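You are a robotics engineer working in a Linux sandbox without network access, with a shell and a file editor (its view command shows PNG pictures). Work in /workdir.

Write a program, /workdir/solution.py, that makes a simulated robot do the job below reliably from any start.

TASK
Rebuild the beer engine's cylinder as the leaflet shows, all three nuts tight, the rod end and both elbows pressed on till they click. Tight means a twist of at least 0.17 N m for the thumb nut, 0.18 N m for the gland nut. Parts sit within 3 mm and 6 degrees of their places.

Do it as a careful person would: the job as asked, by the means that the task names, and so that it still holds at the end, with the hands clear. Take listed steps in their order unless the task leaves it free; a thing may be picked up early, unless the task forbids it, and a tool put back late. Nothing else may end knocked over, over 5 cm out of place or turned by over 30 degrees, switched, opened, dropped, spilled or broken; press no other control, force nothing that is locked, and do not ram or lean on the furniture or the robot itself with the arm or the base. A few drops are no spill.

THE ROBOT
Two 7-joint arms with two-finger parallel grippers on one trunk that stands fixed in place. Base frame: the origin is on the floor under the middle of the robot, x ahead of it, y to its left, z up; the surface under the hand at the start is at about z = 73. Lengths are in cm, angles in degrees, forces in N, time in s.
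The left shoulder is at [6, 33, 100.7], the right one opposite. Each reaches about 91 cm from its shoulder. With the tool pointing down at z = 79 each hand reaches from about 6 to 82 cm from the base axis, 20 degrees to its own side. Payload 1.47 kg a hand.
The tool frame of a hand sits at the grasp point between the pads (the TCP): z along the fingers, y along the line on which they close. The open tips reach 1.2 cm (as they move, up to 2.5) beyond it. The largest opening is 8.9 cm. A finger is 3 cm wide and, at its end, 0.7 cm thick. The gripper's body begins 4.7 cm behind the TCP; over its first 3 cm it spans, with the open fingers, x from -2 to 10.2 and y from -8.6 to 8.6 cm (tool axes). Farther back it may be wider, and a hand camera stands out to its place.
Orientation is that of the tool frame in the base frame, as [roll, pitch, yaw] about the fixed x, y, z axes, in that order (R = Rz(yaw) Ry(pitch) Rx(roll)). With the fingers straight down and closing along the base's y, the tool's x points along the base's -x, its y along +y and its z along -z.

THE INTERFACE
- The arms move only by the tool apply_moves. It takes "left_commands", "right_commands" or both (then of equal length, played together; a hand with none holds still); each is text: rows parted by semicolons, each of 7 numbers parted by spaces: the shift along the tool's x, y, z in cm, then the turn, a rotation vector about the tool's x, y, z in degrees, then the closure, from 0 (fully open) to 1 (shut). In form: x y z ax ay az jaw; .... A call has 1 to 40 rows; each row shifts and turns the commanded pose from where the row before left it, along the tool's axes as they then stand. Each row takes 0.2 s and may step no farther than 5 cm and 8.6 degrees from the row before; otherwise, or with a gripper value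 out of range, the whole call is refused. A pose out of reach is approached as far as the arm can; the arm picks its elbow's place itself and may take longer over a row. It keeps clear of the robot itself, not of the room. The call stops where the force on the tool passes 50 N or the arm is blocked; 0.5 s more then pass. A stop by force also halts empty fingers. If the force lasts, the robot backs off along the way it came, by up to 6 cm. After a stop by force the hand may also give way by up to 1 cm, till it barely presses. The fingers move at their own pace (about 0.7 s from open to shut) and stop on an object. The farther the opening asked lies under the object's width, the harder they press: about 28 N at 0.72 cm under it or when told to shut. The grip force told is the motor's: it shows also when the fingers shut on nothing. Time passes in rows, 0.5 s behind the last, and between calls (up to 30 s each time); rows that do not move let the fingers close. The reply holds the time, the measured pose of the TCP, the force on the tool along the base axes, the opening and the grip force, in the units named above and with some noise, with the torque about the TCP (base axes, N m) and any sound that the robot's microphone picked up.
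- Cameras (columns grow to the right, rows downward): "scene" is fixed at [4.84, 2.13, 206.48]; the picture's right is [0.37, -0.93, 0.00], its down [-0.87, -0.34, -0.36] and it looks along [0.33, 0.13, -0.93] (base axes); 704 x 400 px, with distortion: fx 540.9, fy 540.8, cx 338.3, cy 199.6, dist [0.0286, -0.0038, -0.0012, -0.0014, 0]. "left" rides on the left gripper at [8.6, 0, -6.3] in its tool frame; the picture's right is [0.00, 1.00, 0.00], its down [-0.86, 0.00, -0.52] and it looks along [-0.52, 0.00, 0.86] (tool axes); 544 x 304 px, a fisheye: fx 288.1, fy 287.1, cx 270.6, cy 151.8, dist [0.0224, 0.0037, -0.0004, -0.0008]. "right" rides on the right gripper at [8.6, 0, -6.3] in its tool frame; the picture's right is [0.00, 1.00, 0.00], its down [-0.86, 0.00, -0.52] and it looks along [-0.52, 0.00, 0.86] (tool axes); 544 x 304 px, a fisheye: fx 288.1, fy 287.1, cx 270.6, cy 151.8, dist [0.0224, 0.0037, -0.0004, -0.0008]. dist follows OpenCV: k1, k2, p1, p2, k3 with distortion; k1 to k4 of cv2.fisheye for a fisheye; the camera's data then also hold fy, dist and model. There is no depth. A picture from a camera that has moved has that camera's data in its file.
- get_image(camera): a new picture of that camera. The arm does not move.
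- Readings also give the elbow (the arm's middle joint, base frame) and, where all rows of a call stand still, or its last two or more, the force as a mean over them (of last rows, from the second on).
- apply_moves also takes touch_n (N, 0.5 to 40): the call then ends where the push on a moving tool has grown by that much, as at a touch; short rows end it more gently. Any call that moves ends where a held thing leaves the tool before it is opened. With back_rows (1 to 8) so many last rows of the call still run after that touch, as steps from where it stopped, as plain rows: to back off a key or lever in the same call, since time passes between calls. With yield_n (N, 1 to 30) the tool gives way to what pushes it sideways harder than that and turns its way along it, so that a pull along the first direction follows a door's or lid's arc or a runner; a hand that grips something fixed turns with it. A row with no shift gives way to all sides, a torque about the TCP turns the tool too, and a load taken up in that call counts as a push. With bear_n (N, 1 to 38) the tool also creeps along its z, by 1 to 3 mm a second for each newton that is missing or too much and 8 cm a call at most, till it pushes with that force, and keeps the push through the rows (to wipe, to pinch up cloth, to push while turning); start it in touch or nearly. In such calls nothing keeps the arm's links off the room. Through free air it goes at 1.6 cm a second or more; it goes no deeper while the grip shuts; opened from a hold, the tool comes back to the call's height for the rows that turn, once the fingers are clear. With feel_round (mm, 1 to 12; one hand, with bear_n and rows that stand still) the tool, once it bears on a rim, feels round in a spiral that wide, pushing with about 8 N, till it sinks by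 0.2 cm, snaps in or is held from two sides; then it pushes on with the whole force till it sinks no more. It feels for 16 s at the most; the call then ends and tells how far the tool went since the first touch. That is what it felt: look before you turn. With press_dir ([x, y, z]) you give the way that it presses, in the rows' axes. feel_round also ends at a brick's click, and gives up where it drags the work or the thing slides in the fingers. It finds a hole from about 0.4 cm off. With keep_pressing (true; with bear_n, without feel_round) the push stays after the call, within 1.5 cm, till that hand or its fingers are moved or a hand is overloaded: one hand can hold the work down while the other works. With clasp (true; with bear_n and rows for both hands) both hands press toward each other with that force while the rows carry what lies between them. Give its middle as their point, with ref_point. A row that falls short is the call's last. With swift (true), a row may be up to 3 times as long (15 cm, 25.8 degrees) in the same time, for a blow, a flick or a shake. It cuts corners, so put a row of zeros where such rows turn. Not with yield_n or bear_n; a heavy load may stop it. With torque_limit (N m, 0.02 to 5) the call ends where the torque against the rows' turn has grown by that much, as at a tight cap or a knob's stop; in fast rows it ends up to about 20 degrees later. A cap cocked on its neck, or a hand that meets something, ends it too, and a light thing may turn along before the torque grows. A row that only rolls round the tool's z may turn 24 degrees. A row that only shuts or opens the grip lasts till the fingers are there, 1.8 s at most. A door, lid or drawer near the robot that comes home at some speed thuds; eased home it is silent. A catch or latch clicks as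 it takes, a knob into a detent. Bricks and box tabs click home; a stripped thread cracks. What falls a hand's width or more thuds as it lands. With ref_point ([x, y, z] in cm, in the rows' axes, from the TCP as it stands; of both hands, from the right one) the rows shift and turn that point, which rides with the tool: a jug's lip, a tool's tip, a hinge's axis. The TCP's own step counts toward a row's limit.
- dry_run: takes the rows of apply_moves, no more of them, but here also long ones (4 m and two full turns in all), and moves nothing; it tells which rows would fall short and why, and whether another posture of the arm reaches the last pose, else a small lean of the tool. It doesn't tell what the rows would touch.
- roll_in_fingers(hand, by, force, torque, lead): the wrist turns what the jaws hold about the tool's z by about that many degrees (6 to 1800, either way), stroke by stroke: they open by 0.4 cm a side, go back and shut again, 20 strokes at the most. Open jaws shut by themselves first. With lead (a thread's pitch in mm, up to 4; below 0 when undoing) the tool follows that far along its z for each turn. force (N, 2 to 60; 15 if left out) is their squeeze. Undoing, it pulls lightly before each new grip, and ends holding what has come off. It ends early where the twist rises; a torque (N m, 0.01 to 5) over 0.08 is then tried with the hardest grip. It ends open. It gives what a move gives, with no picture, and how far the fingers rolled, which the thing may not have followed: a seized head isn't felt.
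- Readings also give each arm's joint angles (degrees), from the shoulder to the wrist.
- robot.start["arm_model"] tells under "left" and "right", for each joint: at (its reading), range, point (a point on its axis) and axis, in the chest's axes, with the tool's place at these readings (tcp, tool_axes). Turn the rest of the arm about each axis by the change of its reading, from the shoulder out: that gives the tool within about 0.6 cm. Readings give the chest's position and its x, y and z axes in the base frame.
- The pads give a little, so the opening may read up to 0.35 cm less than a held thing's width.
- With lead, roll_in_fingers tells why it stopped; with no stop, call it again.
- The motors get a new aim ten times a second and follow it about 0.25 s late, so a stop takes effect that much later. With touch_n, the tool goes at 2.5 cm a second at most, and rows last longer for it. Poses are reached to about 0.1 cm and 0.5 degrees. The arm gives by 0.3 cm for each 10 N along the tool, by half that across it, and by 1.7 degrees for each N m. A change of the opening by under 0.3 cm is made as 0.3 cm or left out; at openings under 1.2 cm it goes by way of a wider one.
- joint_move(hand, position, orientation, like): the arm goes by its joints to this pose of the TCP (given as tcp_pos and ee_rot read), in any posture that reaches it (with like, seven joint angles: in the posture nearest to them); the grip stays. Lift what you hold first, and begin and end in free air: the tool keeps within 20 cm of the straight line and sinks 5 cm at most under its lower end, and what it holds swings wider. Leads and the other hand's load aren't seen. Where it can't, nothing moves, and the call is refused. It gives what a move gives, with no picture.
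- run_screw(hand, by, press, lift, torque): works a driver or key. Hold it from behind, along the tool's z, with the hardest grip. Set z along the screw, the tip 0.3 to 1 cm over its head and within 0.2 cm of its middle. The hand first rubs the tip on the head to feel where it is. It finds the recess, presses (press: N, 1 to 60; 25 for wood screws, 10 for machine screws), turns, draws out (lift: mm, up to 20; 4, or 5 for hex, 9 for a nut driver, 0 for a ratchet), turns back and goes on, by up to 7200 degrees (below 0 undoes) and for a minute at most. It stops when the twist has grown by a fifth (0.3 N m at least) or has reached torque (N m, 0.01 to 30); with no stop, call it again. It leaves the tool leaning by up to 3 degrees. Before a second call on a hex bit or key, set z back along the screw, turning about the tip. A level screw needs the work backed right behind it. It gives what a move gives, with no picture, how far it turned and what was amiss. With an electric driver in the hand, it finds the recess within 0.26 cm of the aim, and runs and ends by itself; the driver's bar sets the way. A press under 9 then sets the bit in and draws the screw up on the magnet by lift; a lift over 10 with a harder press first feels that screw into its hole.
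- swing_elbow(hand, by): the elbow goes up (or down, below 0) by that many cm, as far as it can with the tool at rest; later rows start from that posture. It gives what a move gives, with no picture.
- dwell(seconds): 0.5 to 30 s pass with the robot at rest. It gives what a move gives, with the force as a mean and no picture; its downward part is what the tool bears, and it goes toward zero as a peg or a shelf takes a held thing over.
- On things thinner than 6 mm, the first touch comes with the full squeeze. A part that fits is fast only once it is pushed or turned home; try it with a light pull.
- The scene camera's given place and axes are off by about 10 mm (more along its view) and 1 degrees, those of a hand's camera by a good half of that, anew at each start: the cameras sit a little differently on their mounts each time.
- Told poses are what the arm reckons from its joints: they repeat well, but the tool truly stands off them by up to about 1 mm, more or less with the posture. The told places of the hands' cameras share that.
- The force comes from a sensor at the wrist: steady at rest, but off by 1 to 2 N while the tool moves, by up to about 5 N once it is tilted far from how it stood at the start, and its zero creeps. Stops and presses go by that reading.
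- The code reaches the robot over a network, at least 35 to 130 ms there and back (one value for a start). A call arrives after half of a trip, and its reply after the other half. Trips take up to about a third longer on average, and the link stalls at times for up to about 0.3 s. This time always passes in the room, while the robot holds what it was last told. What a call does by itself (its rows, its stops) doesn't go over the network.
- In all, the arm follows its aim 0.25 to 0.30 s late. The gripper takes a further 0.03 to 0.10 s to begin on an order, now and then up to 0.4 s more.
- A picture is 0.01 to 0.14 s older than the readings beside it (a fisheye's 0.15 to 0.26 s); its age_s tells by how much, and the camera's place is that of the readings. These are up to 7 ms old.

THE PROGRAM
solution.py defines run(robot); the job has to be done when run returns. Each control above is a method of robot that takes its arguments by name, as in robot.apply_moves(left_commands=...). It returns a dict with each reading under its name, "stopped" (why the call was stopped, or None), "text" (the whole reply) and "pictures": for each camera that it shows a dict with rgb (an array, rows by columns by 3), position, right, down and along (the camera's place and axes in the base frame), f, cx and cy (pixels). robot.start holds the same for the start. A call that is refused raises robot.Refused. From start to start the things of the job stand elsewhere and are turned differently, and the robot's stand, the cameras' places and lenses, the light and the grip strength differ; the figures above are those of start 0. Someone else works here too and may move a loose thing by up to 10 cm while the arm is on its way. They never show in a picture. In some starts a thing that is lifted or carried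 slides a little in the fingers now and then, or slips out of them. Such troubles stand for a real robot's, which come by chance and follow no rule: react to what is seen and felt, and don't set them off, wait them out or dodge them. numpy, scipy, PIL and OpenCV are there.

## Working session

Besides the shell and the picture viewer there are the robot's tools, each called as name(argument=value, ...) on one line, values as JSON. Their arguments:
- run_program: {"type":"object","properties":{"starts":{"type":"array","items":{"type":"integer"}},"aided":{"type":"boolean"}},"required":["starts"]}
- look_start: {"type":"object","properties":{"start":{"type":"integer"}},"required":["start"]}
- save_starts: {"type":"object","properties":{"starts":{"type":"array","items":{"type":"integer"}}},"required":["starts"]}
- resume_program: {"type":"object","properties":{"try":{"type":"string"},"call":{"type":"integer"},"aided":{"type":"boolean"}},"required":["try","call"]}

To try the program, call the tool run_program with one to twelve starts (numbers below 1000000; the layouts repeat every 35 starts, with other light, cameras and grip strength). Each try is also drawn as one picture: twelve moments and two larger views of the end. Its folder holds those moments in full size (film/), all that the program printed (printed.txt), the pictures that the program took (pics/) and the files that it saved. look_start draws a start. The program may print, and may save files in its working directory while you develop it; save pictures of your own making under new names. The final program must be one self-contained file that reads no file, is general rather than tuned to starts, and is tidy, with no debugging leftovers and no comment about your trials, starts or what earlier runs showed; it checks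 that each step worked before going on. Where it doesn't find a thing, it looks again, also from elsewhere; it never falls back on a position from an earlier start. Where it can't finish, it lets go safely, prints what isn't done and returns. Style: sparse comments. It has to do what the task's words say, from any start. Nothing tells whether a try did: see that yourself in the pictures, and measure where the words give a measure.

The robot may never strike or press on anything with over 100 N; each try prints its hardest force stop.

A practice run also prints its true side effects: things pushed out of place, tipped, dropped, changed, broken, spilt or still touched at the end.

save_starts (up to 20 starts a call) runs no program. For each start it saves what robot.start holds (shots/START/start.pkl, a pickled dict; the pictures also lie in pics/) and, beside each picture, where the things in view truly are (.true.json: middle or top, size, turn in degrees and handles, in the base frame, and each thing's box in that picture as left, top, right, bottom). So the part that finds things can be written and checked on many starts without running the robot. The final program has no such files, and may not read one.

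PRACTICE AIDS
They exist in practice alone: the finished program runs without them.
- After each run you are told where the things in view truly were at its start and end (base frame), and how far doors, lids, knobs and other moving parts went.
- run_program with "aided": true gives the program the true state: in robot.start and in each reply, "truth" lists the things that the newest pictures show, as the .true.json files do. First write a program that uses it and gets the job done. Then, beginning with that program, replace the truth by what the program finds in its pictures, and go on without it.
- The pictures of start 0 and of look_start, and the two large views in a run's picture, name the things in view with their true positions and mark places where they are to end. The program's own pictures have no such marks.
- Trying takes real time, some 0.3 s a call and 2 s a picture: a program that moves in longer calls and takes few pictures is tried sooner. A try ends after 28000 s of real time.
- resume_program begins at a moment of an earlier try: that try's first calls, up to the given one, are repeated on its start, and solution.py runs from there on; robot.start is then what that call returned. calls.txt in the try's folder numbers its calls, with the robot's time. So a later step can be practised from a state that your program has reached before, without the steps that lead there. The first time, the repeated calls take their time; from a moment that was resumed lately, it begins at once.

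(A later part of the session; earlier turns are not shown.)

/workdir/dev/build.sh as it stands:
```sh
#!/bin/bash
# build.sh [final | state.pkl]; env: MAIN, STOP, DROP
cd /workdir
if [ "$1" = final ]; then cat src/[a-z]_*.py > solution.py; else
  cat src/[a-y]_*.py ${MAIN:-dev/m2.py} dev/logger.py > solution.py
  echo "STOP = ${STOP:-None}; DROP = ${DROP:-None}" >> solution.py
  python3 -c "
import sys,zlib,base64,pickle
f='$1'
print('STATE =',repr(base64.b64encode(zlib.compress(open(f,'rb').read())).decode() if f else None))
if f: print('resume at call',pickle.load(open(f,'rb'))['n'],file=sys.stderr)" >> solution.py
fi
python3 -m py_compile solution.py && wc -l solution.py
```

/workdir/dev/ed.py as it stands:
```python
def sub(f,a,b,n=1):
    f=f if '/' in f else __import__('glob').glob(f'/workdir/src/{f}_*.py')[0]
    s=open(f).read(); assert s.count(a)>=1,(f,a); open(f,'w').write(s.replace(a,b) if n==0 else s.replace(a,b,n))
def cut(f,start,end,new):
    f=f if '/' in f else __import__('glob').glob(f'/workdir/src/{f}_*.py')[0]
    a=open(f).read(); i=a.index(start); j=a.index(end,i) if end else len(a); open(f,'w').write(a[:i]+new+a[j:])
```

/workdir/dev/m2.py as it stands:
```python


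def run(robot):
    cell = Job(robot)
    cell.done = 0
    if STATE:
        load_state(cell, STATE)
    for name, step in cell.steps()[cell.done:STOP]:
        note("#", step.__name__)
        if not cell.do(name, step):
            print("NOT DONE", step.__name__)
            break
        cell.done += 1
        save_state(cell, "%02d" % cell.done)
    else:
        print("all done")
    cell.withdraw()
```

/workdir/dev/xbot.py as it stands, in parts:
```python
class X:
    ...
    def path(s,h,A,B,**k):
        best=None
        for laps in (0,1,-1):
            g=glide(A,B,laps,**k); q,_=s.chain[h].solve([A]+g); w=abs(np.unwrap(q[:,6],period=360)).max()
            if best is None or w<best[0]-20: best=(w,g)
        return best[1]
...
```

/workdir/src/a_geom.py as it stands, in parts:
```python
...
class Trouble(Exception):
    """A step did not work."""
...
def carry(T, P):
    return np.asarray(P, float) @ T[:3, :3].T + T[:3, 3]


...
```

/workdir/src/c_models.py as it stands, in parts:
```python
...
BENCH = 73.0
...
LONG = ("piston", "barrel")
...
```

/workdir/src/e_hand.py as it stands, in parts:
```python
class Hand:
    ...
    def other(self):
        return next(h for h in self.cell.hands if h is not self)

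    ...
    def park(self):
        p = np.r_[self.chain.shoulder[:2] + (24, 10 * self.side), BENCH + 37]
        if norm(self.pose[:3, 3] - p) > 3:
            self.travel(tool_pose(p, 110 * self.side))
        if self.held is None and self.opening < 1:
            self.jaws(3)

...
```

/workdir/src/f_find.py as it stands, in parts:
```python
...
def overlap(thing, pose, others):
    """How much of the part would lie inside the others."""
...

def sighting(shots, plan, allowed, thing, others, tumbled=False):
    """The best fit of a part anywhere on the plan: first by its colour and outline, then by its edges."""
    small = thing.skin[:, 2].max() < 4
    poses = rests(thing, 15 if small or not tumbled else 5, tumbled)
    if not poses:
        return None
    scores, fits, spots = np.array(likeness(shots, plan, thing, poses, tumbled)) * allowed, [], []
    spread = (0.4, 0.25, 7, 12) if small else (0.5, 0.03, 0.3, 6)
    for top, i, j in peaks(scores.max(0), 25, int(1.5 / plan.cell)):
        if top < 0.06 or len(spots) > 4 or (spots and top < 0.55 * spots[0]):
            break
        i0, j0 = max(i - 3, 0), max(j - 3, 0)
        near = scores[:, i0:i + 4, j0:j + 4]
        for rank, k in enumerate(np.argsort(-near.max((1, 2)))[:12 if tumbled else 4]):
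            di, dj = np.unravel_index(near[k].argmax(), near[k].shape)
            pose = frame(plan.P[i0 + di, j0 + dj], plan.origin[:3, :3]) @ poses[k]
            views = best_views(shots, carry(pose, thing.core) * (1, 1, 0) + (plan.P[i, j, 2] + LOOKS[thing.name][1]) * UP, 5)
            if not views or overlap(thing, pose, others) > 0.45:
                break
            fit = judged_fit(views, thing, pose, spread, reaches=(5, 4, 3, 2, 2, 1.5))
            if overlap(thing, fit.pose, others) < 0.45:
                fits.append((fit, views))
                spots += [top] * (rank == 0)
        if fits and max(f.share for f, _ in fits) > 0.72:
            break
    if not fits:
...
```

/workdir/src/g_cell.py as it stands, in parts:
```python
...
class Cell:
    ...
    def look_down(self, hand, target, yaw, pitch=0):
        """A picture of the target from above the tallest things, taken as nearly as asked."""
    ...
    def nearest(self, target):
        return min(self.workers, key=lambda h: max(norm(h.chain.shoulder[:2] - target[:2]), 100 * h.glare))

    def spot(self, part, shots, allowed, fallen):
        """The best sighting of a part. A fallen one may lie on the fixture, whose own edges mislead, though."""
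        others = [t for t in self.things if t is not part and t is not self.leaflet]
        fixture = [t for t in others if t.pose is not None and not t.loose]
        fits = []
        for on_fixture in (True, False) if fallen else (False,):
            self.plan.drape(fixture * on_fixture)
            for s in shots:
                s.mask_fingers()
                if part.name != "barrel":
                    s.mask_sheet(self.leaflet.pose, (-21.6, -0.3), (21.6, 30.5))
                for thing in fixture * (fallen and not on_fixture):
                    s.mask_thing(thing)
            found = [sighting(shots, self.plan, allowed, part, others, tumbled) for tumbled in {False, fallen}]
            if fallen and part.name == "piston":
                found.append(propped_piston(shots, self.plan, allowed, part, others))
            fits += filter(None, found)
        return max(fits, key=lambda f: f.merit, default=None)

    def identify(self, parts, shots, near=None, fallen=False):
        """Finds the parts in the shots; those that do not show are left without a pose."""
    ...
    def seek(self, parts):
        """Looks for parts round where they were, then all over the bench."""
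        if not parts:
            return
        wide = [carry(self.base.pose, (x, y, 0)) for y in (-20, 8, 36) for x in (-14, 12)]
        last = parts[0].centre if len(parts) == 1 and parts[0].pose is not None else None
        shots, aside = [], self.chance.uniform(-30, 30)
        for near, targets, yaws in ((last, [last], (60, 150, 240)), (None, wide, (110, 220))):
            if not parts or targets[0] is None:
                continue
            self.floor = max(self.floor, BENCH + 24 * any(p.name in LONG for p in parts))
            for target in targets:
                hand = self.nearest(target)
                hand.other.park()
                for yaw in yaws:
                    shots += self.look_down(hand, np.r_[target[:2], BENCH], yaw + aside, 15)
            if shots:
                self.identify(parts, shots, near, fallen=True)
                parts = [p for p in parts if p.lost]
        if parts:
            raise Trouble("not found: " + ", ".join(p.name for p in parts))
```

```bash
cd /workdir && cat src/j_handle.py
```

```text
# ---------------------------------------------------------------- taking and seating parts

ROD_TIP = [Lathe([(17.5, 0.5), (20.82, 0.5), (PISTON_TALL, 0.33)], rims=[(20.82, 0.5), (PISTON_TALL, 0.33)])]
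BARREL_MOUTH = [Lathe([(11.08, 2.69), (11.1, 2.69), (11.11, 2.41), (BARREL_TALL, 2.41)], [(11.1, 2.2), (BARREL_TALL, 2.2)],
                      rims=[(11.1, 2.69), (11.11, 2.41), (BARREL_TALL, 2.41), (BARREL_TALL, 2.2)])]
PISTON_HEAD = [Lathe([(0, 2.02), (2.65, 2.02), (2.66, 0.5), (4.5, 0.5)], rims=[(0, 2.02), (2.65, 2.02), (2.66, 0.5)])]
HARDEST = 40.0


class Handler(Planner):
    def screens(self, part, near=None):
        return screens_at(part.centre if near is None else near[:3, 3], [t for t in self.things if t is not part])

    def refit(self, part, shots):
        """Corrects a loose part's pose from near; False if it is not there."""
        how = dict(reaches=(9, 7, 5, 4, 3, 2, 2, 1.5), screens=self.screens(part))
        if self.standing(part):
            fits = [judged_fit(shots, part, T, (0.1, 0.03, 1, 8), **how) for T in spout_ways(shots, part, part.pose)]
            fit = max(fits, key=lambda f: f.merit)
        else:
            fit = resting_fit(shots, part, part.pose, **how)
        if fit.count < 15 or fit.merit < part.faint:
            return False
        part.pose = fit.pose
        return True

    def standing(self, part):
        return part.name.endswith("elbow") and part.pose[2, 2] > 0.9

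    def close_on(self, hand, part, grip, take):
        """Goes from the hovering pose to take and closes; False if the part is not between the fingers."""
        hand.go(take @ shift(z=-CLOSE))
        near = take @ shift(z=-0.6)
        reply = hand.follow(glide(hand.aim, near, step=0.4) + glide(near, take, step=0.15), still=1, touch_n=4)
        if not reply["stopped"] or hand.off(take)[0] < 0.25 + 0.15 * grip.grounded:
            if grip.grounded:
                hand.slide(-0.5 * UP, 0.07, touch_n=3)
                hand.slide(0.1 * UP, still=1)
            hand.jaws(grip.width - SQUEEZES.get(part.name, 0.9))
            least = max(grip.width - 0.35 - 0.25 * (part.name in SQUEEZES), 0.2)
            if least < hand.opening < grip.width + 0.3 and hand.reading("grasp_force") > 1:
                hand.way = grip
                hand.held, hand.grip, hand.clasp = part, inv(hand.pose) @ take @ inv(grip.pose), hand.opening
                hand.grip[1, 3] = inv(grip.pose)[1, 3]
                part.pose = None
                return True
            hand.jaws(grip.gap)
        hand.go(take @ shift(z=-HOVER))
        return False

    def grasp(self, part, move):
        """Looks at the part from near, closes on it and lifts it a little; False if that came to nothing."""
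        hand, grip = move.hand, move.grip
        hand.other.park()
        hand.jaws(grip.gap)
        hand.travel(move.take @ shift(z=-HOVER))
        take, shots = move.take, []
        for distance in (HOVER, CLOSE):
            if shots:
                hand.go(take @ shift(z=-distance), still=2)
            shots.append(hand.shoot())
            there = self.refit(part, shots[-1:]) and (len(shots) == 1 or self.refit(part, shots))
            take = min((T @ grip.pose for T in part.variants(part.pose, 1)), key=lambda T: abs(T - move.take)[:3, :3].sum())
            if not there or norm(take[:3, 3] - move.take[:3, 3]) > 0.9 or between(take[:3, 1], move.take[:3, 1]) > 10:
                hand.go(move.take @ shift(z=-HOVER))
                if not there:
                    self.seek([part])
                return False
        part.tries.append(take)
        if not self.close_on(hand, part, grip, take):
            return False
        hand.slide(3 * UP, still=2)
        hand.check_hold()
        if part.name in LONG:
            self.look_at_hold(hand, hand.shoot())
            hand.slide(max(BENCH + 3 - part.balls(hand.pose @ hand.grip)[:, 2].min(), 0) * UP)
        part.tries.clear()
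        return True

    def pick_up(self, part, choose):
        """Takes a part by the move that choose gives, and returns that move; a cramped part gets room first."""
        for _ in range(9):
            move = len(part.tries) < 4 and choose()
            if move and self.grasp(part, move):
                return move
            if not move and not (len(part.tries) < 4 and self.make_room(part, choose)):
                self.drag_clear(part)
        raise Trouble(f"the {part.name} could not be taken")

    def put_aside(self, part):
        move = self.pick_up(part, lambda: self.move_aside(part))
        self.bring(move)
        self.let_go(move)

    def make_room(self, part, choose):
        """Puts aside the neighbour that keeps the hands from a part; False if there is none."""
        near = [p for p in self.parts if p.loose and p is not part and p.pose is not None
                and apart(p.pose, part.pose) < 6 + p.skin[:, 2].max()]
        for other in sorted(near, key=lambda p: apart(p.pose, part.pose))[:3]:
            pose, other.pose = other.pose, None
            move = choose()
            other.pose = pose
            if move and self.move_aside(other):
                self.put_aside(other)
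                return True
        return False

    @staticmethod
    def barrel_in_hand(shot, grip, pads):
        """How the barrel sits in the fingers, told by its near mouth, where the glass shows best."""
        view, along = inv(shot.place()) @ shot.tool, grip[:3, 2]

        def held(x):
            return frame(pads + (x[2], x[3], 0), turn((0, x[1], 0))) @ frame(-pads - x[0] * along) @ grip

        sight = Sight(shot, BARREL_MOUTH, lambda x: view @ held(x), clear=True, masked=False)
        sight.image = np.maximum(3 * (shot.smooth - cv2.GaussianBlur(shot.smooth, (0, 0), 8)) + 100, 0)
        fits = [Fit([sight], (slid, angle, 0, 0), (0.1, 2 * bool(angle), 0.07, 0.04), (3, 2, 1.5, 1.5))
                for slid in np.arange(0, 2.9, 0.15) for angle in range(-20, 21, 4)]
        fit = max((f for f in fits if not 0 < abs(f.x[1]) < 4.5),
                  key=lambda f: f.share - 0.3 * abs(f.x[2]) - 0.04 * (f.x[0] > 0.2) - 0.08 * bool(f.x[1]))
        moved = fit.share > 0.5 and (fit.x[0] > 0.2 or fit.x[1])
        return held(fit.x * (1, 1, 1, 0)) if moved else grip

    def look_at_hold(self, hand, shot):
        """Corrects how the part sits in the fingers: it can slide and turn in the plane of the pads."""
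        part, pads = hand.held, (tip_reach(hand.opening) - 0.7) * UP
        if part.name == "barrel" and carry(inv(hand.grip), pads)[2] > 8.5:
            hand.grip = self.barrel_in_hand(shot, hand.grip, pads)
            return

        down, view = unit(shot.tool[2, :3] * (-1, 0, -1)), inv(shot.place()) @ shot.tool
        ways = np.array([down, (0, 1, 0), np.cross(down, (0, 1, 0))])
        long, limp = part.name in LONG, part.name == "barrel seal"

        def held(x):
            return frame(pads + x[:3] @ ways, turn((x[5], x[3], 0))) @ frame(-pads) @ hand.grip @ spin(z=x[4])

        sight = part.sight(shot, lambda x: view @ held(x), self.screens(part, shot.tool))
        if part.name == "piston":
            sight.solids = PISTON_HEAD

        def fitted(far, angle, play, reaches):
            slide, across, tilt, roll = play
            fit = Fit([sight], (far, 0, 0, angle, 0, 0), (slide, 0.02, across, tilt, 4 * (not part.round), roll), reaches)
            fit.merit = fit.share * math.sqrt(0.1 + colour_match([shot], part, shot.tool @ held(fit.x)))
            fit.shows = fit.count > 20 and np.percentile(abs(sight.misses(fit.x) - sight.misses(0 * fit.x)), 85) > 4
            return fit

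        kept = fitted(0, 0, (0.03, 0.03, 0.1 if long else 0.5, 0), (4, 3, 2, 2, 1.5))
        play = (0.3, 0.3, 5.4, 0) if limp else (1.5, 0.03, 0.1, 0.3) if long else (0.3, 0.04, 1.5, 0)
        slid = fitted(0, 0, play, (10, 8, 6, 4, 3, 2, 2, 1.5))
        best = slid if slid.share > kept.share + 0.12 and (limp or slid.shows) else kept
        if max(kept.share, slid.share) < 0.5:
            starts = product(np.arange(0, 3.1, 0.6), range(-24, 25, 3 if long else 12))
            fits = [fitted(far, angle, (0.3, 0.3, 5.4, 0.9), (8, 6, 4, 3, 2, 2, 1.5)) for far, angle in starts
                    if finger_depth(part.balls(held(np.r_[far, 0, 0, angle, 0, 0]))[:, :3], hand.opening - 1).min() < 0.05]
            near = [kept, slid] + [f for f in fits if not f.shows]
            least = max(1.25 * max(f.merit for f in near) + 0.08, best.merit + 0.02)
            best = max([f for f in fits if f.count > 0.6 * best.count and f.merit > least], key=lambda f: f.merit, default=best)
        hand.grip = held(best.x)

    def look_at_seat(self, hand, shot, host):
        """The bottom end's frame as this hand now finds it, shifted to suit the thing that takes the part."""
        held = [(hand.held.solids, shot.tool @ hand.grip)] if hand.held and hand.held.name != "barrel" else []
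        base, reaches = hand.base, (4, 3, 2, 2, 1.5)
        fit = level_fit([shot], BOTTOM_END, base, (0.1, 0.1, 0.04, 0.2), reaches, screens=held + self.screens(self.base))
        if fit.count > 60 and fit.share > 0.35:
            base = fit.pose
        hosts = [p for p in self.parts if p.name == "top end" and not p.loose and p is not host]
        for host in hosts * bool(shot.tool[2, 3] > BENCH + 16 and apart(shot.tool, base) < 14) + [host] * bool(host):
            solids = ROD_TIP if host.name == "piston" else host.solids
            fit = level_fit([shot], solids, base @ inv(self.base.pose) @ host.pose, (0.1, 0.1, 0.02, 0.3 * (not host.round)),
                            reaches, screens=held + self.screens(host))
            if fit.count > 20 and fit.share > 0.35:
                base = fit.pose @ inv(host.pose) @ self.base.pose
        return base

    def lower(self, hand, goal, seat):
        """Lowers the part, slowly where it can catch, until it touches; gives the height left."""
        z, poses = hand.aim[2, 3] - goal[2, 3], []
        aside, top = (hand.aim - goal)[:3, 3] * (1, 1, 0), min(z, max(seat.catches, default=z) - 1.5)
        while z > seat.release - 0.12:
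            z -= 0.1 if any(-0.15 < z - edge < 0.65 for edge in (*seat.catches, seat.release)) else 0.4
            poses.append(frame(z * UP + aside * ramp(z, top - 3, top)) @ goal)
        hand.follow(poses, still=2, touch_n=3)
        hand.check_hold()
        return hand.pose[2, 3] - goal[2, 3]

    def sidestep(self, hand, goal):
        """Bears lightly on the rim that a wide part has met and steps away from it; False if it bears all round."""
        for _ in range(6):
            if hand.push[2] < 4:
                hand.slide(-0.07 * UP, still=3)
        lever = 100 * np.cross(UP, hand.moment((hand.pose @ hand.grip)[:3, 3])) / max(hand.push[2], 1)
        if hand.push[2] < 4:
            return True
        if norm(lever) < 0.8:
            return False
        goal[:3, 3] -= 0.13 * unit(lever)
        hand.go(above(goal, hand.aim[2, 3] - goal[2, 3] + 0.6), 0.3)
        hand.tare()
        return True

    def feel(self, hand, force=9):
        """Feels round for the hole on whose rim the part stands."""
        down = hand.pose[:3, :3].T @ -UP
        hand.play([hand.row()] * 2, bear_n=force, feel_round=3, press_dir=[round(float(v), 4) for v in down])
        hand.check_hold()

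    def press(self, hand, home, limit=HARDEST, click=False):
        """Pushes straight down, giving way sideways, until the tool bears at the height home or it has clicked."""
        clicks, firm = self.clicks, 14
        for _ in range(50):
            push, left = hand.push, hand.pose[2, 3] - home
            if self.clicks > clicks or push[2] > limit or left < -0.5 or left < 0.1 and push[2] > firm and not click:
                break
            step = min(np.clip(left, 0.3, 0.5), 0.025 * (limit + 4 - push[2]), 6 / max(push[2], 1))
            if hand.slide((0.008 * push[0], 0.008 * push[1], -step), still=2, bound=True)["stopped"]:
                break
            if hand.pose[2, 3] - home < left - 0.12:
                firm = max(firm, hand.push[2] + 10)
        left = hand.pose[2, 3] - home
        hand.relax()
        return self.clicks > clicks or left < (0.05 if click else 0.2)

    def bring(self, move):
        """Carries the held part over its seat, aims it and lowers it past all catches; gives the tool's seated pose."""
        hand, seat = move.hand, move.seat
        for attempt in range(3):
            over = above(hand.base @ move.end @ inv(hand.grip), seat.rise + 1)
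            if attempt:
                hand.slide((over[2, 3] - hand.aim[2, 3]) * UP, still=2)
            else:
                hand.travel(over)
            hand.check_hold()
            shot = hand.shoot()
            self.look_at_hold(hand, shot)
            end = self.look_at_seat(hand, shot, seat.host) @ move.end
            over = above(end @ inv(hand.grip), seat.rise + 1)
            if np.greater(hand.off(over), (1.2, 5)).any():
                hand.travel(over)
                self.look_at_hold(hand, hand.shoot())
            goal = end @ inv(hand.grip)
            aside = np.zeros(3) if seat.aside is None else hand.base[:3, :3] @ seat.aside
            hand.settle(frame(aside + seat.rise * UP) @ goal)
            hand.tare()
            if self.enter(hand, goal, seat):
                return goal
        raise Trouble(f"the {hand.held.name} does not go in")

    def enter(self, hand, goal, seat):
        """Lowers the part past all catches and feels for the way where it meets one; False if it stays out or tips."""
        wide, searched = hand.held.name in LONG, False
        for _ in range(7 if wide else len(seat.catches) + 1):
            height = self.lower(hand, goal, seat)
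            if height < seat.inside or hand.held.name == "piston flap":
                break
            searched = True
            if wide and self.sidestep(hand, goal):
                continue
            if seat.force and height < min(seat.catches) + 0.2:
                self.press(hand, goal[2, 3] + seat.inside - 0.3, seat.force)
            if hand.pose[2, 3] - goal[2, 3] > max(height - 0.2, seat.inside):
                self.feel(hand, seat.force or 9)
                hand.relax()
            if seat.aside is None or height < max(seat.catches) - 1.5:
                goal[:2, 3] = hand.pose[:2, 3]
            if hand.pose[2, 3] - goal[2, 3] > max(height - 0.15, seat.inside):
                return False
        if hand.pose[2, 3] - goal[2, 3] > seat.inside:
            return False
        if hand.pose[2, 3] - goal[2, 3] < -0.6:
            raise Trouble(f"the {hand.held.name} has given way in the fingers")
        axis = hand.grip[:3, 2]
        if searched and hand.held.name != "barrel":
            self.look_at_hold(hand, hand.shoot())
        return between(hand.grip[:3, 2], axis) < (3 if wide else 10)

    def let_go(self, move):
        """Opens the fingers and backs off; the part is taken to be on its seat."""
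        hand = move.hand
        hand.held.pose, hand.held = self.base.pose @ move.end, None
        hand.jaws(move.grip.slack)
        hand.back_off()

    def height_in(self, part, seat):
        """How far above its seat a part stands that is on its way in; infinite for any other."""
        D = inv(self.base.pose @ seat.poses[0]) @ part.pose
        inside = norm(D[:2, 3]) < 0.5 and D[2, 2] > 0.97 and -1 < D[2, 3] < max(seat.catches, default=1)
        return D[2, 3] if inside else math.inf

    def deliver(self, part, seat):
        """Brings the part into its seat, by way of other places if need be; the hand still holds it."""
        part.seat, height = seat, self.height_in(part, seat)
        if height < math.inf:
            move, take = self.retake(part, seat)
            goal = above(take, -height)
            if height > 0.3 and not self.enter(move.hand, goal, seat):
                raise Trouble(f"the {part.name} does not go in")
            return move, goal
        for _ in range(7):
            move = self.pick_up(part, lambda: self.next_move(part, seat))
            goal = self.bring(move)
            if move.seat is seat:
                return move, goal
            self.let_go(move)
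        raise Trouble(f"the {part.name} gets no nearer to its seat")

    def look_near(self, hand, part, elsewhere=False):
        """A picture of a fitted part, from another pose if asked or if the present one shows too little of it."""
        hand.other.park()
        P = part.balls()[::1 + len(part.skin) // 60, :3]
        P = P[P[:, 2] > part.centre[2]]
        screens, eye = self.screens(part), carry(hand.pose, CAMERA)

        def shown(T):
            ray = carry(inv(T), part.centre) - CAMERA
            fair = norm(ray) < 32 and between(ray, (-0.52, 0, 0.86)) < 35 and norm(carry(T, CAMERA) - eye) >= 8 * elsewhere
            return fair * (1 - screened(screens, P, carry(T, CAMERA)).mean())

        enough = 0.85 if part.name.endswith("elbow") else 0.5
        if shown(hand.pose) < enough:
            yaws = lean_and_yaw(hand.pose)[1] + np.arange(-160, 181, 20)
            views = hand.viewpoints(part.centre, (17, 21, 27), yaws, (-30, -15, 0, 15, 30))
            views.sort(key=lambda v: v[0][0] / 8 + sum(hand.off(v[1])) / 100 - v[2] - 6 * min(shown(v[1]), enough + 0.1))
            for _, pose, _ in views[:3]:
                if shown(pose) > shown(hand.pose) and hand.plan(pose) is not None:
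                    hand.travel(pose)
                    break
        return hand.shoot()

    def rod_tip(self, piston):
        """Looks how the piston leans in the barrel; gives how far its rod's tip stands off the axis."""
        tip = carry(self.base.pose, (0, 0, FLOOR + PISTON_TALL))
        hand = min(self.workers, key=lambda h: norm(h.pose[:3, 3] - tip))
        hand.other.park()
        shots, yaw = [], lean_and_yaw(hand.pose)[1]
        for _ in range(2):
            views = hand.viewpoints(tip, (13, 16), yaw + np.arange(-160, 181, 20), (-15, 0, 15))
            views.sort(key=lambda v: v[0][0] / 8 + abs(abs(v[0][1] - yaw) - 80 * len(shots)) / 60 - v[2])
            pose = next((pose for _, pose, _ in views[:5] if hand.plan(pose) is not None), None)
            if pose is not None:
                hand.travel(pose)
                shots, yaw = shots + [hand.shoot()], lean_and_yaw(pose)[1]

        def leaning(x):
            return shift(z=FLOOR) @ frame(R=swing(UP, (x[0], x[1], PISTON_TALL)))

        sights = [Sight(s, ROD_TIP, lambda x, view=inv(s.place()) @ self.look_at_seat(hand, s, None): view @ leaning(x))
                  for s in shots]
        fits = [Fit(sights, x, (0.3, 0.3)) for x in product((0.01, -0.4, 0.4, -0.8, 0.8), repeat=2) if shots]
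        fit = max(fits, key=lambda f: f.share - 0.05 * norm(f.x), default=None)
        if fit is None or fit.share < 0.35:
            raise Trouble("the piston rod is not to be seen")
        piston.pose = self.base.pose @ leaning(fit.x)
        return np.r_[fit.x, 0]

    def misfit(self, hand, part, shots, heights=(0,), play=0.05):
        """How a part near its seat differs from its pose; None if the shots do not show it."""
        pose = self.look_at_seat(hand, shots[-1], None) @ inv(self.base.pose) @ part.pose
        starts = [above(pose, z) for z in heights]
        if self.standing(part):
            starts = [T for start in starts for T in spout_ways(shots, part, start)]
        if part.name == "barrel seal" and len(starts) > 1:
            starts += [pose @ spin(z=way) @ shift(0.025 * tilt, 0, 0.4) @ spin(y=tilt) @ frame(-part.middle)
                       for way in range(0, 360, 30) for tilt in (10, 20, 30, 42)]
        fits = [judged_fit(shots, part, T, (play, 0.4, 3, 8), reaches=(8, 6, 4, 3, 2, 2, 1.5), screens=self.screens(part))
                for T in starts]
        fit = max(fits, key=lambda f: f.merit * min(f.count, 40) - 0.3 * abs(f.pose[2, 3] - pose[2, 3]))
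        return inv(pose) @ fit.pose if fit.merit > part.faint and fit.count > 15 else None

    def locate(self, hand, part):
        """Looks from two sides for a part all along the way into its seat; gives how it differs from its pose."""
        shots = [self.look_near(hand, part, True) for _ in range(2)]
        off = self.misfit(hand, part, shots, np.arange(0, part.seat.rise + 0.5, 0.6), 0.3)
        part.lost = off is None
        if part.lost:
            raise Trouble(f"the {part.name} is not on its seat")
        return off

    def check(self, hand, part, play=0.25):
        """Looks whether the part sits as its pose says; gives how it differs from that."""
        def good(off):
            return off is not None and abs(off[2, 3]) < play and norm(off[:2, 3]) < 0.3 and between(off[:3, 2], UP) < 5 + 8 * play

        off = self.misfit(hand, part, [self.look_near(hand, part)])
        if not good(off):
            off = self.locate(hand, part)
        if not good(off):
            part.pose = part.pose @ off
            raise Trouble(f"the {part.name} does not sit right")
        return off

    def touch(self, part, opening, top, onward=(0, 0, 0)):
        """Sets the finger tips on the point top of a part, with room to open and go onward; gives the hand and its pose."""
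        choices = []
        for hand, pitch in product(self.workers, (0, 15, -15, 30, -34, 40, 50, 66)):
            point = carry(inv(self.base.pose), top)
            tools = [hand.base @ Grip(opening, point, yaw, pitch, (-1.4 * np.sign(pitch), 0)).pose for yaw in range(0, 360, 15)]
            scores = np.minimum(self.approaches(hand, part, tools, opening),
                                self.approaches(hand, part, frame(onward) @ tools, 1.3 * opening))
            own = part.balls(hand.base @ inv(self.base.pose) @ part.pose)
            scores -= [3 * ((finger_depth(carry(inv(T), own[:, :3]), opening) - own[:, 3]).min() < -0.15) for T in tools]
            choices.append((scores.max() - abs(pitch) / 45, hand, tools[scores.argmax()]))
        score, hand, tool = max(choices, key=lambda c: c[0])
        if score < BARRED / 2:
            raise Trouble(f"no way to press the {part.name}")
        hand.other.park()
        hand.jaws(opening)
        hand.travel(above(tool, 1.8) @ shift(z=-HOVER))
        tool = self.look_at_seat(hand, hand.shoot(), None) @ inv(hand.base) @ tool
        hand.go(above(tool, 1.8), 1)
        hand.tare()
        hand.go(tool, 0.15, still=2, touch_n=3)
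        return hand, tool

    def tamp(self, part, opening, top, click=False):
        """Presses a part home with the finger tips; top is the height of its upper face."""
        hand, tool = self.touch(part, opening, carry(part.pose, top * UP))
        home = self.press(hand, tool[2, 3], click=click)
        if opening:
            hand.slide(0.1 * UP)
            hand.jaws(max(1.3 * opening, hand.opening + 0.8))
        hand.go(above(tool, 1.8))
        hand.go(above(tool, 1.8) @ shift(z=-HOVER), still=2)
        return hand, home

    def drag_clear(self, part):
        """Draws a low part away from what is close by, with the finger tips bearing on it, and looks for it anew."""
        own, others = part.balls(), self.balls([part])
        others = others[(others[:, 2] > own[:, 2].min() + 0.25) & (cdist(others[:, :3], [part.centre])[:, 0] < 10)]
        part.tries, part.lost = [], True

        def room(by):
            return min(cdist(own[:, :2] + by[:2], others[:, :2]).min(initial=2.5), self.from_edge(own[:, :3] + by).min() - 0.5)

        def gain(way):
            return sum(room(t * way) / t for t in (0.5, 1, 2, 3))

        ways = [turn((0, 0, a))[:, 0] for a in range(0, 360, 10)]
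        ways = [w for w in ways if room(2.5 * w) > min(room(0 * w) + 0.5, 2)]
        if np.ptp(own[:, 2]) > (3.4 if part.tilt > 45 else 2.7) or not ways:
            raise Trouble(f"no grip for the {part.name}")
        # A lying part only rolls when it is drawn across its axis, unless it is held down by its spout.
        hand = None
        if part.name.endswith("elbow") and part.tilt > 45 and part.pose[2, 0] > 0:
            way = max(ways, key=gain)
            with suppress(Trouble):
                hand, tool = self.touch(part, 0, carry(part.pose @ part.solids[1].at, 1.7 * UP) + 0.6 * UP, 2.5 * way)
        if hand is None:
            way = max(ways, key=lambda w: gain(w) + 1.5 * (w @ part.pose[:3, 2]) ** 4)
            crest = own[own[:, 2] > own[:, 2].max() - 0.15, :3]
            hand, tool = self.touch(part, 0, crest.mean(0) if part.tilt > 45 else crest[(crest @ way).argmax()], 2.5 * way)
        down = (tool[:3, :3].T @ -UP).round(4).tolist()
        hand.follow([hand.aim] * 4 + glide(hand.aim, frame(2.5 * way) @ hand.aim, step=0.2), 1, bear_n=4, press_dir=down)
        hand.slide(2 * UP)
        hand.back_off()
        self.seek([part])

    def retake(self, part, seat):
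        """Takes hold of a part that sits on its seat; gives the move and the tool's pose."""
        move = self.choose(part, seat)
        if move is None:
            part.lost = True
            raise Trouble(f"no grip for the {part.name}")
        pose = inv(self.base.pose) @ part.pose
        hand, place = move.hand, (above(move.end, pose[2, 3] - move.end[2, 3]) if part.round else pose) @ move.grip.pose
        hand.other.park()
        hand.jaws(move.grip.gap)
        hand.travel(hand.base @ place @ shift(z=-HOVER))
        take = self.look_at_seat(hand, hand.shoot(), None) @ place
        hand.tare()
        if not self.close_on(hand, part, move.grip, take):
            part.lost = True
            raise Trouble(f"the {part.name} is not on its seat")
        return move, take

    def set_down(self, hand):
        """Puts what the hand holds on a free place."""
        part, best = hand.held, None
        poses = [spot @ T for spot in self.free_spots(part) for T in rests(part, 30)]
        seats = [Seat(poses)] if poses else []
        for seat in seats + ([self.holes(part)] if part.name.endswith("elbow") else []):
            score, end = self.seats(hand, part, hand.way, seat)
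            if score > (BARRED / 2 if best is None else best.score):
                best = Move(score, hand, hand.way, None, seat, end)
        if best is None:
            raise Trouble(f"no place to put the {part.name} down")
        self.bring(best)
        self.let_go(best)

    def draw_off(self, hand):
        """Lifts what the hand holds straight up until it is clear of the cylinder; False if it does not come along."""
        hand.play([hand.row()] * 3)
        pose = hand.pose @ hand.grip
        balls = np.vstack([t.balls() for t in self.things if t.pose is not None and not t.loose and t is not self.leaflet])
        under = balls[cdist(balls[:, :2], pose[None, :2, 3])[:, 0] < np.hypot(*hand.held.skin[:, :2].T).max()]
        rise = max([BENCH + 1, *under[:, 2]]) + 1.5 - hand.held.balls(pose)[:, 2].min()
        if hand.holds() and rise > 0 and hand.slide(rise * UP, still=2, touch_n=25)["stopped"]:
            hand.relax()
            return False
        return hand.holds()

    def empty(self, hand):
        """Sets down what the hand holds, or notes that it has gone."""
        if hand.held and self.draw_off(hand):
            self.set_down(hand)
        if hand.held:
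            part, hand.held = hand.held, None
            part.pose, part.lost = frame((*(hand.pose @ hand.grip)[:2, 3], BENCH)), True
            hand.jaws(max(hand.way.gap, hand.opening))
            hand.slide(hand.pose[:3, 2] * -3, 1, still=2, touch_n=10)

    def recover(self):
        """Empties the hands after a mishap, and looks for what is lost."""
        for hand in self.hands:
            self.empty(hand)
        for part in (p for p in self.parts if p.lost and p.seat and p.pose is not None):
            seated = self.base.pose @ part.seat.poses[0]
            if apart(part.pose, seated) < 6:
                part.pose = seated
                with suppress(Trouble):
                    part.pose = seated @ self.locate(min(self.workers, key=lambda h: apart(h.pose, seated)), part)
        self.seek([p for p in self.parts if p.lost])
```

```bash
cd /workdir && cat dev/ed.py | head -30 && python3 - <<'E'
import sys; sys.path.insert(0,'dev')
from ed import *
sub('f','def sighting(shots, plan, allowed, thing, others, tumbled=False):','def sighting(shots, plan, allowed, thing, others, tumbled, fewest):')
sub('f','            if not views or overlap(thing, pose, others) > 0.45:','            if len(views) < fewest or overlap(thing, pose, others) > 0.45:')
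sub('g','found = [sighting(shots, self.plan, allowed, part, others, tumbled) for tumbled in {False, fallen}]','found = [sighting(shots, self.plan, allowed, part, others, tumbled, 1 + fallen) for tumbled in {False, fallen}]')
cut('g','        wide = [carry(self.base.pose, (x, y, 0)) for y in (-20, 8, 36)','        if parts:\n            raise Trouble("not found','''        rounds = [(None, [carry(self.base.pose, (x, y, 0)) for y in (-20, 8, 36) for x in (-14, 12)])]
        if len(parts) == 1 and parts[0].pose is not None:
            last = parts[0].centre
            rounds.insert(0, (last, [last + (x, y, 0) for x, y in product((-4, 4), repeat=2)]))
        shots = []
        for near, targets in rounds:
            self.floor = max(self.floor, BENCH + 24 * any(p.name in LONG for p in parts))
            for target in targets:
                hand, aside = self.nearest(target), self.chance.uniform(-50, 30)
                hand.other.park()
                for yaw in (110, 220):
                    shots += self.look_down(hand, np.r_[target[:2], BENCH], yaw + aside, 15)
            if shots:
                self.identify(parts, shots, near, fallen=True)
                parts = [p for p in parts if p.lost]
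            if not parts:
                return
''')
E
sed -n '/def seek/,$p' src/g_cell.py; cat src/l_job.py
```

```text
def sub(f,a,b,n=1):
    f=f if '/' in f else __import__('glob').glob(f'/workdir/src/{f}_*.py')[0]
    s=open(f).read(); assert s.count(a)>=1,(f,a); open(f,'w').write(s.replace(a,b) if n==0 else s.replace(a,b,n))
def cut(f,start,end,new):
    f=f if '/' in f else __import__('glob').glob(f'/workdir/src/{f}_*.py')[0]
    a=open(f).read(); i=a.index(start); j=a.index(end,i) if end else len(a); open(f,'w').write(a[:i]+new+a[j:])
    def seek(self, parts):
        """Looks for parts round where they were, then all over the bench."""
        if not parts:
            return
        rounds = [(None, [carry(self.base.pose, (x, y, 0)) for y in (-20, 8, 36) for x in (-14, 12)])]
        if len(parts) == 1 and parts[0].pose is not None:
            last = parts[0].centre
            rounds.insert(0, (last, [last + (x, y, 0) for x, y in product((-4, 4), repeat=2)]))
        shots = []
        for near, targets in rounds:
            self.floor = max(self.floor, BENCH + 24 * any(p.name in LONG for p in parts))
            for target in targets:
                hand, aside = self.nearest(target), self.chance.uniform(-50, 30)
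                hand.other.park()
                for yaw in (110, 220):
                    shots += self.look_down(hand, np.r_[target[:2], BENCH], yaw + aside, 15)
            if shots:
                self.identify(parts, shots, near, fallen=True)
                parts = [p for p in parts if p.lost]
            if not parts:
                return
        if parts:
            raise Trouble("not found: " + ", ".join(p.name for p in parts))


# ---------------------------------------------------------------- the job

BARREL_FOOT, UPPER_SEAL, TOP_FOOT = 3.27, 14.4, 15.12
BARREL_TOP, TOP_FACE, BOSS, ROD_TOP = 15.05, 16.45, 19.5, 24.2


def seat_at(z, edges=(), x=0.0, y=0.0, **how):
    """A seat for a part's foot at height z; edges are the heights of its foot at which it can catch."""
    return Seat([shift(x, y, z)], [edge - z for edge in edges], **how)


class Job(Handler):
    def loose(self, name):
        """The part of that name that lies handiest."""
        parts = [p for p in self.parts if p.name == name and p.loose]
        return min(parts, key=lambda p: (p.centre[2] < BENCH + 1.2, norm(p.centre - self.base.centre)))

    def fitted(self, name):
        return next(p for p in self.parts if p.name == name and not p.loose)

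    def put(self, part, seat):
        move, goal = self.deliver(part, seat)
        self.press(move.hand, goal[2, 3])
        self.let_go(move)
        self.check(move.hand, part)

    def lay(self, part, seat):
        """Lets a light part go over its seat, unless it lies there already."""
        if self.height_in(part, seat) < 1.2:
            part.pose, part.seat = self.base.pose @ seat.poses[0], seat
            return self.nearest(part.centre)
        move, _ = self.deliver(part, seat)
        self.let_go(move)
        return move.hand

    def clear_the_way(self):
        for part in 2 * sorted(self.parts, key=lambda p: -p.centre[2]):
            if self.in_the_way(part):
                with suppress(Trouble):
                    self.put_aside(part)
                self.recover()

    def seal(self, part, seat):
        self.check(self.lay(part, seat), part, 1.0)
        self.check(self.tamp(part, 4.5, 0.7)[0], part)

    def valve(self, part):
        self.put(part, seat_at(1.8, [FLOOR], force=24))

    def lower_seal(self, part):
        self.seal(part, seat_at(FLOOR, release=0.25, rise=2.0))

    def barrel(self, part):
        self.put(part, seat_at(BARREL_FOOT, [FLOOR + 0.7], force=24, rise=2.8))

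    def piston(self, part):
        move, goal = self.deliver(part, seat_at(FLOOR, [BARREL_TOP], rise=BARREL_TOP + 2.4 - FLOOR))
        hand = move.hand
        if hand.pose[2, 3] > goal[2, 3] + 0.3:
            self.look_at_hold(hand, hand.shoot())
            if apart(hand.pose @ hand.grip, hand.base) > 0.8:
                raise Trouble("the piston is not in the barrel")
            self.press(hand, (hand.base @ move.end @ inv(hand.grip))[2, 3], 25)
        self.let_go(move)
        self.check(hand, part, 0.5)

    def flap(self, part):
        seat = seat_at(6.0, [ROD_TOP], release=13.0, aside=self.rod_tip(self.fitted("piston")))
        self.check(self.lay(part, seat), part, 0.6)

    def upper_seal(self, part):
        self.seal(part, seat_at(UPPER_SEAL, [BARREL_TOP + 0.75], release=0.4, rise=ROD_TOP + 0.5 - UPPER_SEAL))

    def top_end(self, part):
        piston = self.fitted("piston")
        move, goal = self.deliver(part, seat_at(TOP_FOOT, [ROD_TOP, TIE_TOP], aside=self.rod_tip(piston)))
        piston.pose = self.base.pose @ shift(z=FLOOR)
        self.press(move.hand, goal[2, 3], 25)
        self.let_go(move)
        self.check(move.hand, part, 0.3)

    def nut_seat(self, y, z):
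        return seat_at(z, [TIE_TOP], y=y, rolls=(0, -42, -21, 21, 42), allows=lambda grip: abs(grip.pitch) <= 30)

    def screw_on(self, move, goal, lead, most):
        """Starts a nut on its thread, turns it by so many degrees at most and lets go; True if it came tight."""
        hand, part = move.hand, move.hand.held
        for _ in range(3):
            winder = Winder(move, goal, lead)
            hand.slide(-0.08 * UP)
            winder.tighten(400)
            if winder.caught():
                tight = winder.tighten(most)
                move.end = shift(z=-0.5) @ move.end
                self.let_go(move)
                self.check(hand, part, 0.3 if tight else 0.5)
                return tight
            winder.go_back(0)
            self.press(hand, hand.pose[2, 3] - 0.5, 8)
        raise Trouble(f"the {part.name} does not catch its thread")

    def thumb_nut(self, part, y, most):
        self.screw_on(*self.deliver(part, self.nut_seat(y, 17.05)), 0.1, most)

    def first_nut(self, part):
        self.thumb_nut(part, TIE_APART, 1800)

    def second_nut(self, part):
        self.thumb_nut(part, -TIE_APART, 3400)

    def retighten(self, part):
        """Takes a thumb nut on its rod again and turns it tight; True if it was tight already."""
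        pose = inv(self.base.pose) @ part.pose
        move, take = self.retake(part, self.nut_seat(pose[1, 3], pose[2, 3]))
        winder = Winder(move, take, 0.03)
        was_tight = winder.strain(TIGHT) > ENOUGH + 0.02
        tight = was_tight or winder.tighten(2600)
        self.let_go(move)
        if not tight:
            raise Trouble("a thumb nut does not come tight")
        return was_tight

    def tighten_both(self):
        """Each nut takes load off the other, so they are tightened by turns."""
        nuts = sorted((p for p in self.parts if p.name == "thumb nut"), key=lambda p: -carry(inv(self.base.pose), p.centre)[1])
        for nut in 2 * nuts:
            if self.retighten(nut):
                break

    def rod_seal(self, part):
        move, goal = self.deliver(part, seat_at(BOSS - 0.4, [ROD_TOP], host=self.fitted("piston"), force=24))
        move.hand.jaws(move.grip.width - 0.9)
        self.press(move.hand, goal[2, 3], 30)
        if move.hand.pose[2, 3] > goal[2, 3] + 3.5:
            raise Trouble("the rod seal has caught on the rod's tip")
        self.let_go(move)
        self.check(move.hand, part, 0.8)

    def gland_nut(self, part):
        seat = seat_at(18.9, [ROD_TOP - 1.5], host=self.fitted("piston"), rolls=(0, -70, -35, 35, 70), rise=5.9)
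        move, goal = self.deliver(part, seat)
        self.press(move.hand, goal[2, 3], 25)
        if not self.screw_on(move, goal, 0.15, 3000):
            raise Trouble("the gland nut does not come tight")

    def click_home(self, part, top):
        for _ in range(2):
            hand, home = self.tamp(part, 0, top, click=True)
            if home:
                hand.jaws(3)
                return hand
        raise Trouble(f"the {part.name} does not click")

    def aim_spout(self, hand, part, seat, play, within):
        """Turns a seated elbow until its spout points the right way."""
        for _ in range(4):
            yaw = heading(self.check(hand, part, play)[:3, 0])
            if abs(yaw) > within:
                yaw = heading(self.locate(hand, part)[:3, 0])
            if abs(yaw) < within:
                return
            part.pose = part.pose @ spin(z=yaw)
            move, take = self.retake(part, seat)
            hand, axis = move.hand, frame((take @ move.hand.grip)[:3, 3])
            hand.follow([axis @ spin(z=-a) @ inv(axis) @ hand.aim for a in np.linspace(0, yaw, 2 + int(abs(yaw) / 3))[1:]],
                        still=2, torque_limit=0.4)
            self.let_go(move)
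        raise Trouble(f"the {part.name} points the wrong way")

    def elbow_seat(self, x, face, host=None):
        return seat_at(face - STEM + 0.05, [face], x=x, host=host, force=6, allows=lambda grip: grip.low(np.eye(4)) > STEM + 0.1)

    def elbow(self, part, x, face, host=None):
        seat = self.elbow_seat(x, face, host)
        move, goal = self.deliver(part, seat)
        self.press(move.hand, goal[2, 3], 4)
        self.let_go(move)
        hand = move.hand
        if not self.clicks:
            self.aim_spout(hand, part, seat, 0.9, 2.2)
            hand = self.click_home(part, 3.29)
        self.aim_spout(hand, part, seat, 0.25, 3.5)

    def outlet_elbow(self, part):
        self.elbow(part, OUTLET_X, TOP_FACE, self.fitted("top end"))

    def inlet_elbow(self, part):
        self.elbow(part, INLET_X, SEAT)

    def rod_end(self, part):
        move, goal = self.deliver(part, seat_at(ROD_TOP - 1.2, [ROD_TOP], host=self.fitted("piston"), force=10))
        if not self.clicks:
            self.press(move.hand, goal[2, 3], 28, click=True)
        self.let_go(move)
        self.check(move.hand, part, 0.3 if self.clicks else 1.2)
        if not self.clicks:
            self.check(self.click_home(part, 3.6), part)

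    def steps(self):
        return [(None, self.survey), (None, self.clear_the_way),
                ("inlet valve", self.valve), ("barrel seal", self.lower_seal), ("barrel", self.barrel),
                ("piston", self.piston), ("piston flap", self.flap), ("barrel seal", self.upper_seal),
                ("top end", self.top_end), ("thumb nut", self.first_nut), ("thumb nut", self.second_nut),
                (None, self.tighten_both), ("rod seal", self.rod_seal), ("gland nut", self.gland_nut),
                ("inlet elbow", self.inlet_elbow), ("outlet elbow", self.outlet_elbow), ("rod end", self.rod_end)]

    def secure(self, part, step):
        """Fits a part again if a mishap has knocked it off its seat."""
        try:
            self.check(self.nearest(part.centre), part, 0.4)
        except Trouble:
            part.loose = True
            if not self.do(part.name, step):
                raise

    def do(self, name, step):
        """Does a step, and again after a mishap; False if it cannot be done."""
        parts, self.clicks = [self.loose(name)] if name else [], 0
        for attempt in range(6):
            try:
                self.recover()
                if attempt and name in ("barrel", "piston", "top end") and apart(parts[0].pose, self.base.pose) > 1.5:
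                    self.secure(*self.latest)
                step(*parts)
            except Exception as trouble:
                print(f"{step.__name__}: {trouble}")
            else:
                for part in parts:
                    part.loose, self.latest = False, (part, step)
                return True
        return False

    def withdraw(self):
        """Leaves the hands empty and clear of the work."""
        for hand in self.hands:
            with suppress(Trouble, self.robot.Refused):
                self.empty(hand)
            if hand.held:
                hand.slide((BENCH - hand.pose[2, 3]) * UP, touch_n=3)
                hand.held = None
                hand.jaws(hand.way.gap)
                hand.slide(hand.pose[:3, 2] * -HOVER, 1)
        for hand in self.hands:
            with suppress(Trouble, self.robot.Refused):
                hand.park()
```

```bash
cd /workdir && python3 - <<'E'
import sys; sys.path.insert(0,'dev')
from ed import *
sub('g','''        if parts:
            raise Trouble("not found: "''','''        raise Trouble("not found: "''')
E
bash dev/build.sh && cat dev/tsurvey.py | head -50 && time python3 dev/tsurvey.py '034*' 2>&1 | tail -40
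```

```text
3088 solution.py
import sys; sys.path.insert(0,'/workdir/dev')
from dv import *
FIX=pickle.load(open('/workdir/dev/keep/fix.pkl','rb'))
class R: pass
def load(d):
    k=int(d.split('start')[1]); log=pickle.load(open(sorted(glob.glob(d+'/log*.pkl'))[0],'rb'))[:50]
    f='/tmp/sv2_%s.pkl'%os.path.basename(d)
    n=len(log)
    for i,(name,kw,r) in enumerate(log):
        if name=='apply_moves' and isinstance(r,dict) and min(r['left_opening'],r['right_opening'])<8: n=i; break
    log=log[:n]
    if os.path.exists(f): mounts,base=pickle.load(open(f,'rb')); shots=log_shots(log,mounts)
    else:
        shots=log_shots(log); base=FIX[k%35].copy(); base[2,3]=73; mounts={'scene':np.zeros(6)}
        for h in HANDS:
            m=[s for s in shots if s.cam==h]
            if m: base=calibrate(m,base).pose; mounts[h]=m[0].mount
        pickle.dump((mounts,base),open(f,'wb')); shots=log_shots(log,mounts)
    truth={}
    for r in [log[0][2]]+[r for n,_,r in log if n=='get_image']:
        for t in r.get('truth') or []: truth[(t['name'],tuple(t['centre']))]=t
    r=R(); r.start=log[0][2]; c=Job(r); c.base.pose=base
    return c,[s for s in shots if s.cam!='scene'],list(truth.values())
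def test(d):
    c,shots,truth=load(d); t0=time.time()
    c.leaflet.pose = spot_leaflet(shots, c.base.pose).pose
    c.block.pose = c.base.pose@shift(BLOCK_X)
    c.plan = Plan(c.base.pose, (-36, 34), (-42, 58), 0.2); c.top = bench_top(shots, c.plan)
    c.identify(c.parts, shots); out=[]
    for p in c.parts:
        if p.pose is None: out.append(p.name+' LOST'); continue
        ts=[t for t in truth if t['name'].endswith(p.name)]
        if not ts: continue
        t=min(ts,key=lambda t:norm(t['centre']-p.centre)); e=p.centre-t['centre']
        lim=0.45 if 'elbow' in p.name or p.name=='top end' else 0.25
        if norm(e)>lim or (abs(p.tilt-t['tilt'])>4 and 'elbow' not in p.name): out.append('%s %s t%.0f/%d'%(p.name,e.round(2),p.tilt,t['tilt']))
    print(os.path.basename(d),'%.0fs'%(time.time()-t0),' | '.join(out),flush=True)
if __name__=='__main__':
    for pat in sys.argv[1:]:
        for d in sorted(glob.glob('/workdir/runs/'+pat)): test(d)
034_start11 18s 
034_start13 18s rod end [-0.1  -0.36  0.07] t97/97
034_start14 16s 
034_start16 14s 
034_start17 18s 
034_start18 17s piston [-0.06  0.33  0.  ] t0/0 | rod seal [0.06 0.28 0.  ] t0/0 | piston flap [ 0.01  0.32 -0.05] t0/0 | barrel seal [-0.04  0.29  0.01] t0/0 | barrel seal [0.02 0.26 0.02] t0/0 | thumb nut [-0.04  0.26 -0.01] t0/0 | inlet valve [-0.05  0.25  0.03] t0/0 | rod end [0.05 0.24 0.07] t97/97 | barrel [-0.01  0.27 -0.02] t0/0
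034_start19 14s 
034_start21 14s 
034_start22 16s 
034_start5 16s 
034_start6 17s 
034_start7 15s 
real	4m2.457s
user	4m2.683s
sys	0m2.116s
```

```bash
cd /workdir && cp -r src dev/keep/v35 && bash dev/build.sh && df -h /workdir | tail -1 && du -sh runs
```

```text
3088 solution.py
/dev/vda        252G  7.4G   74G  10% /
5.2G	runs
```

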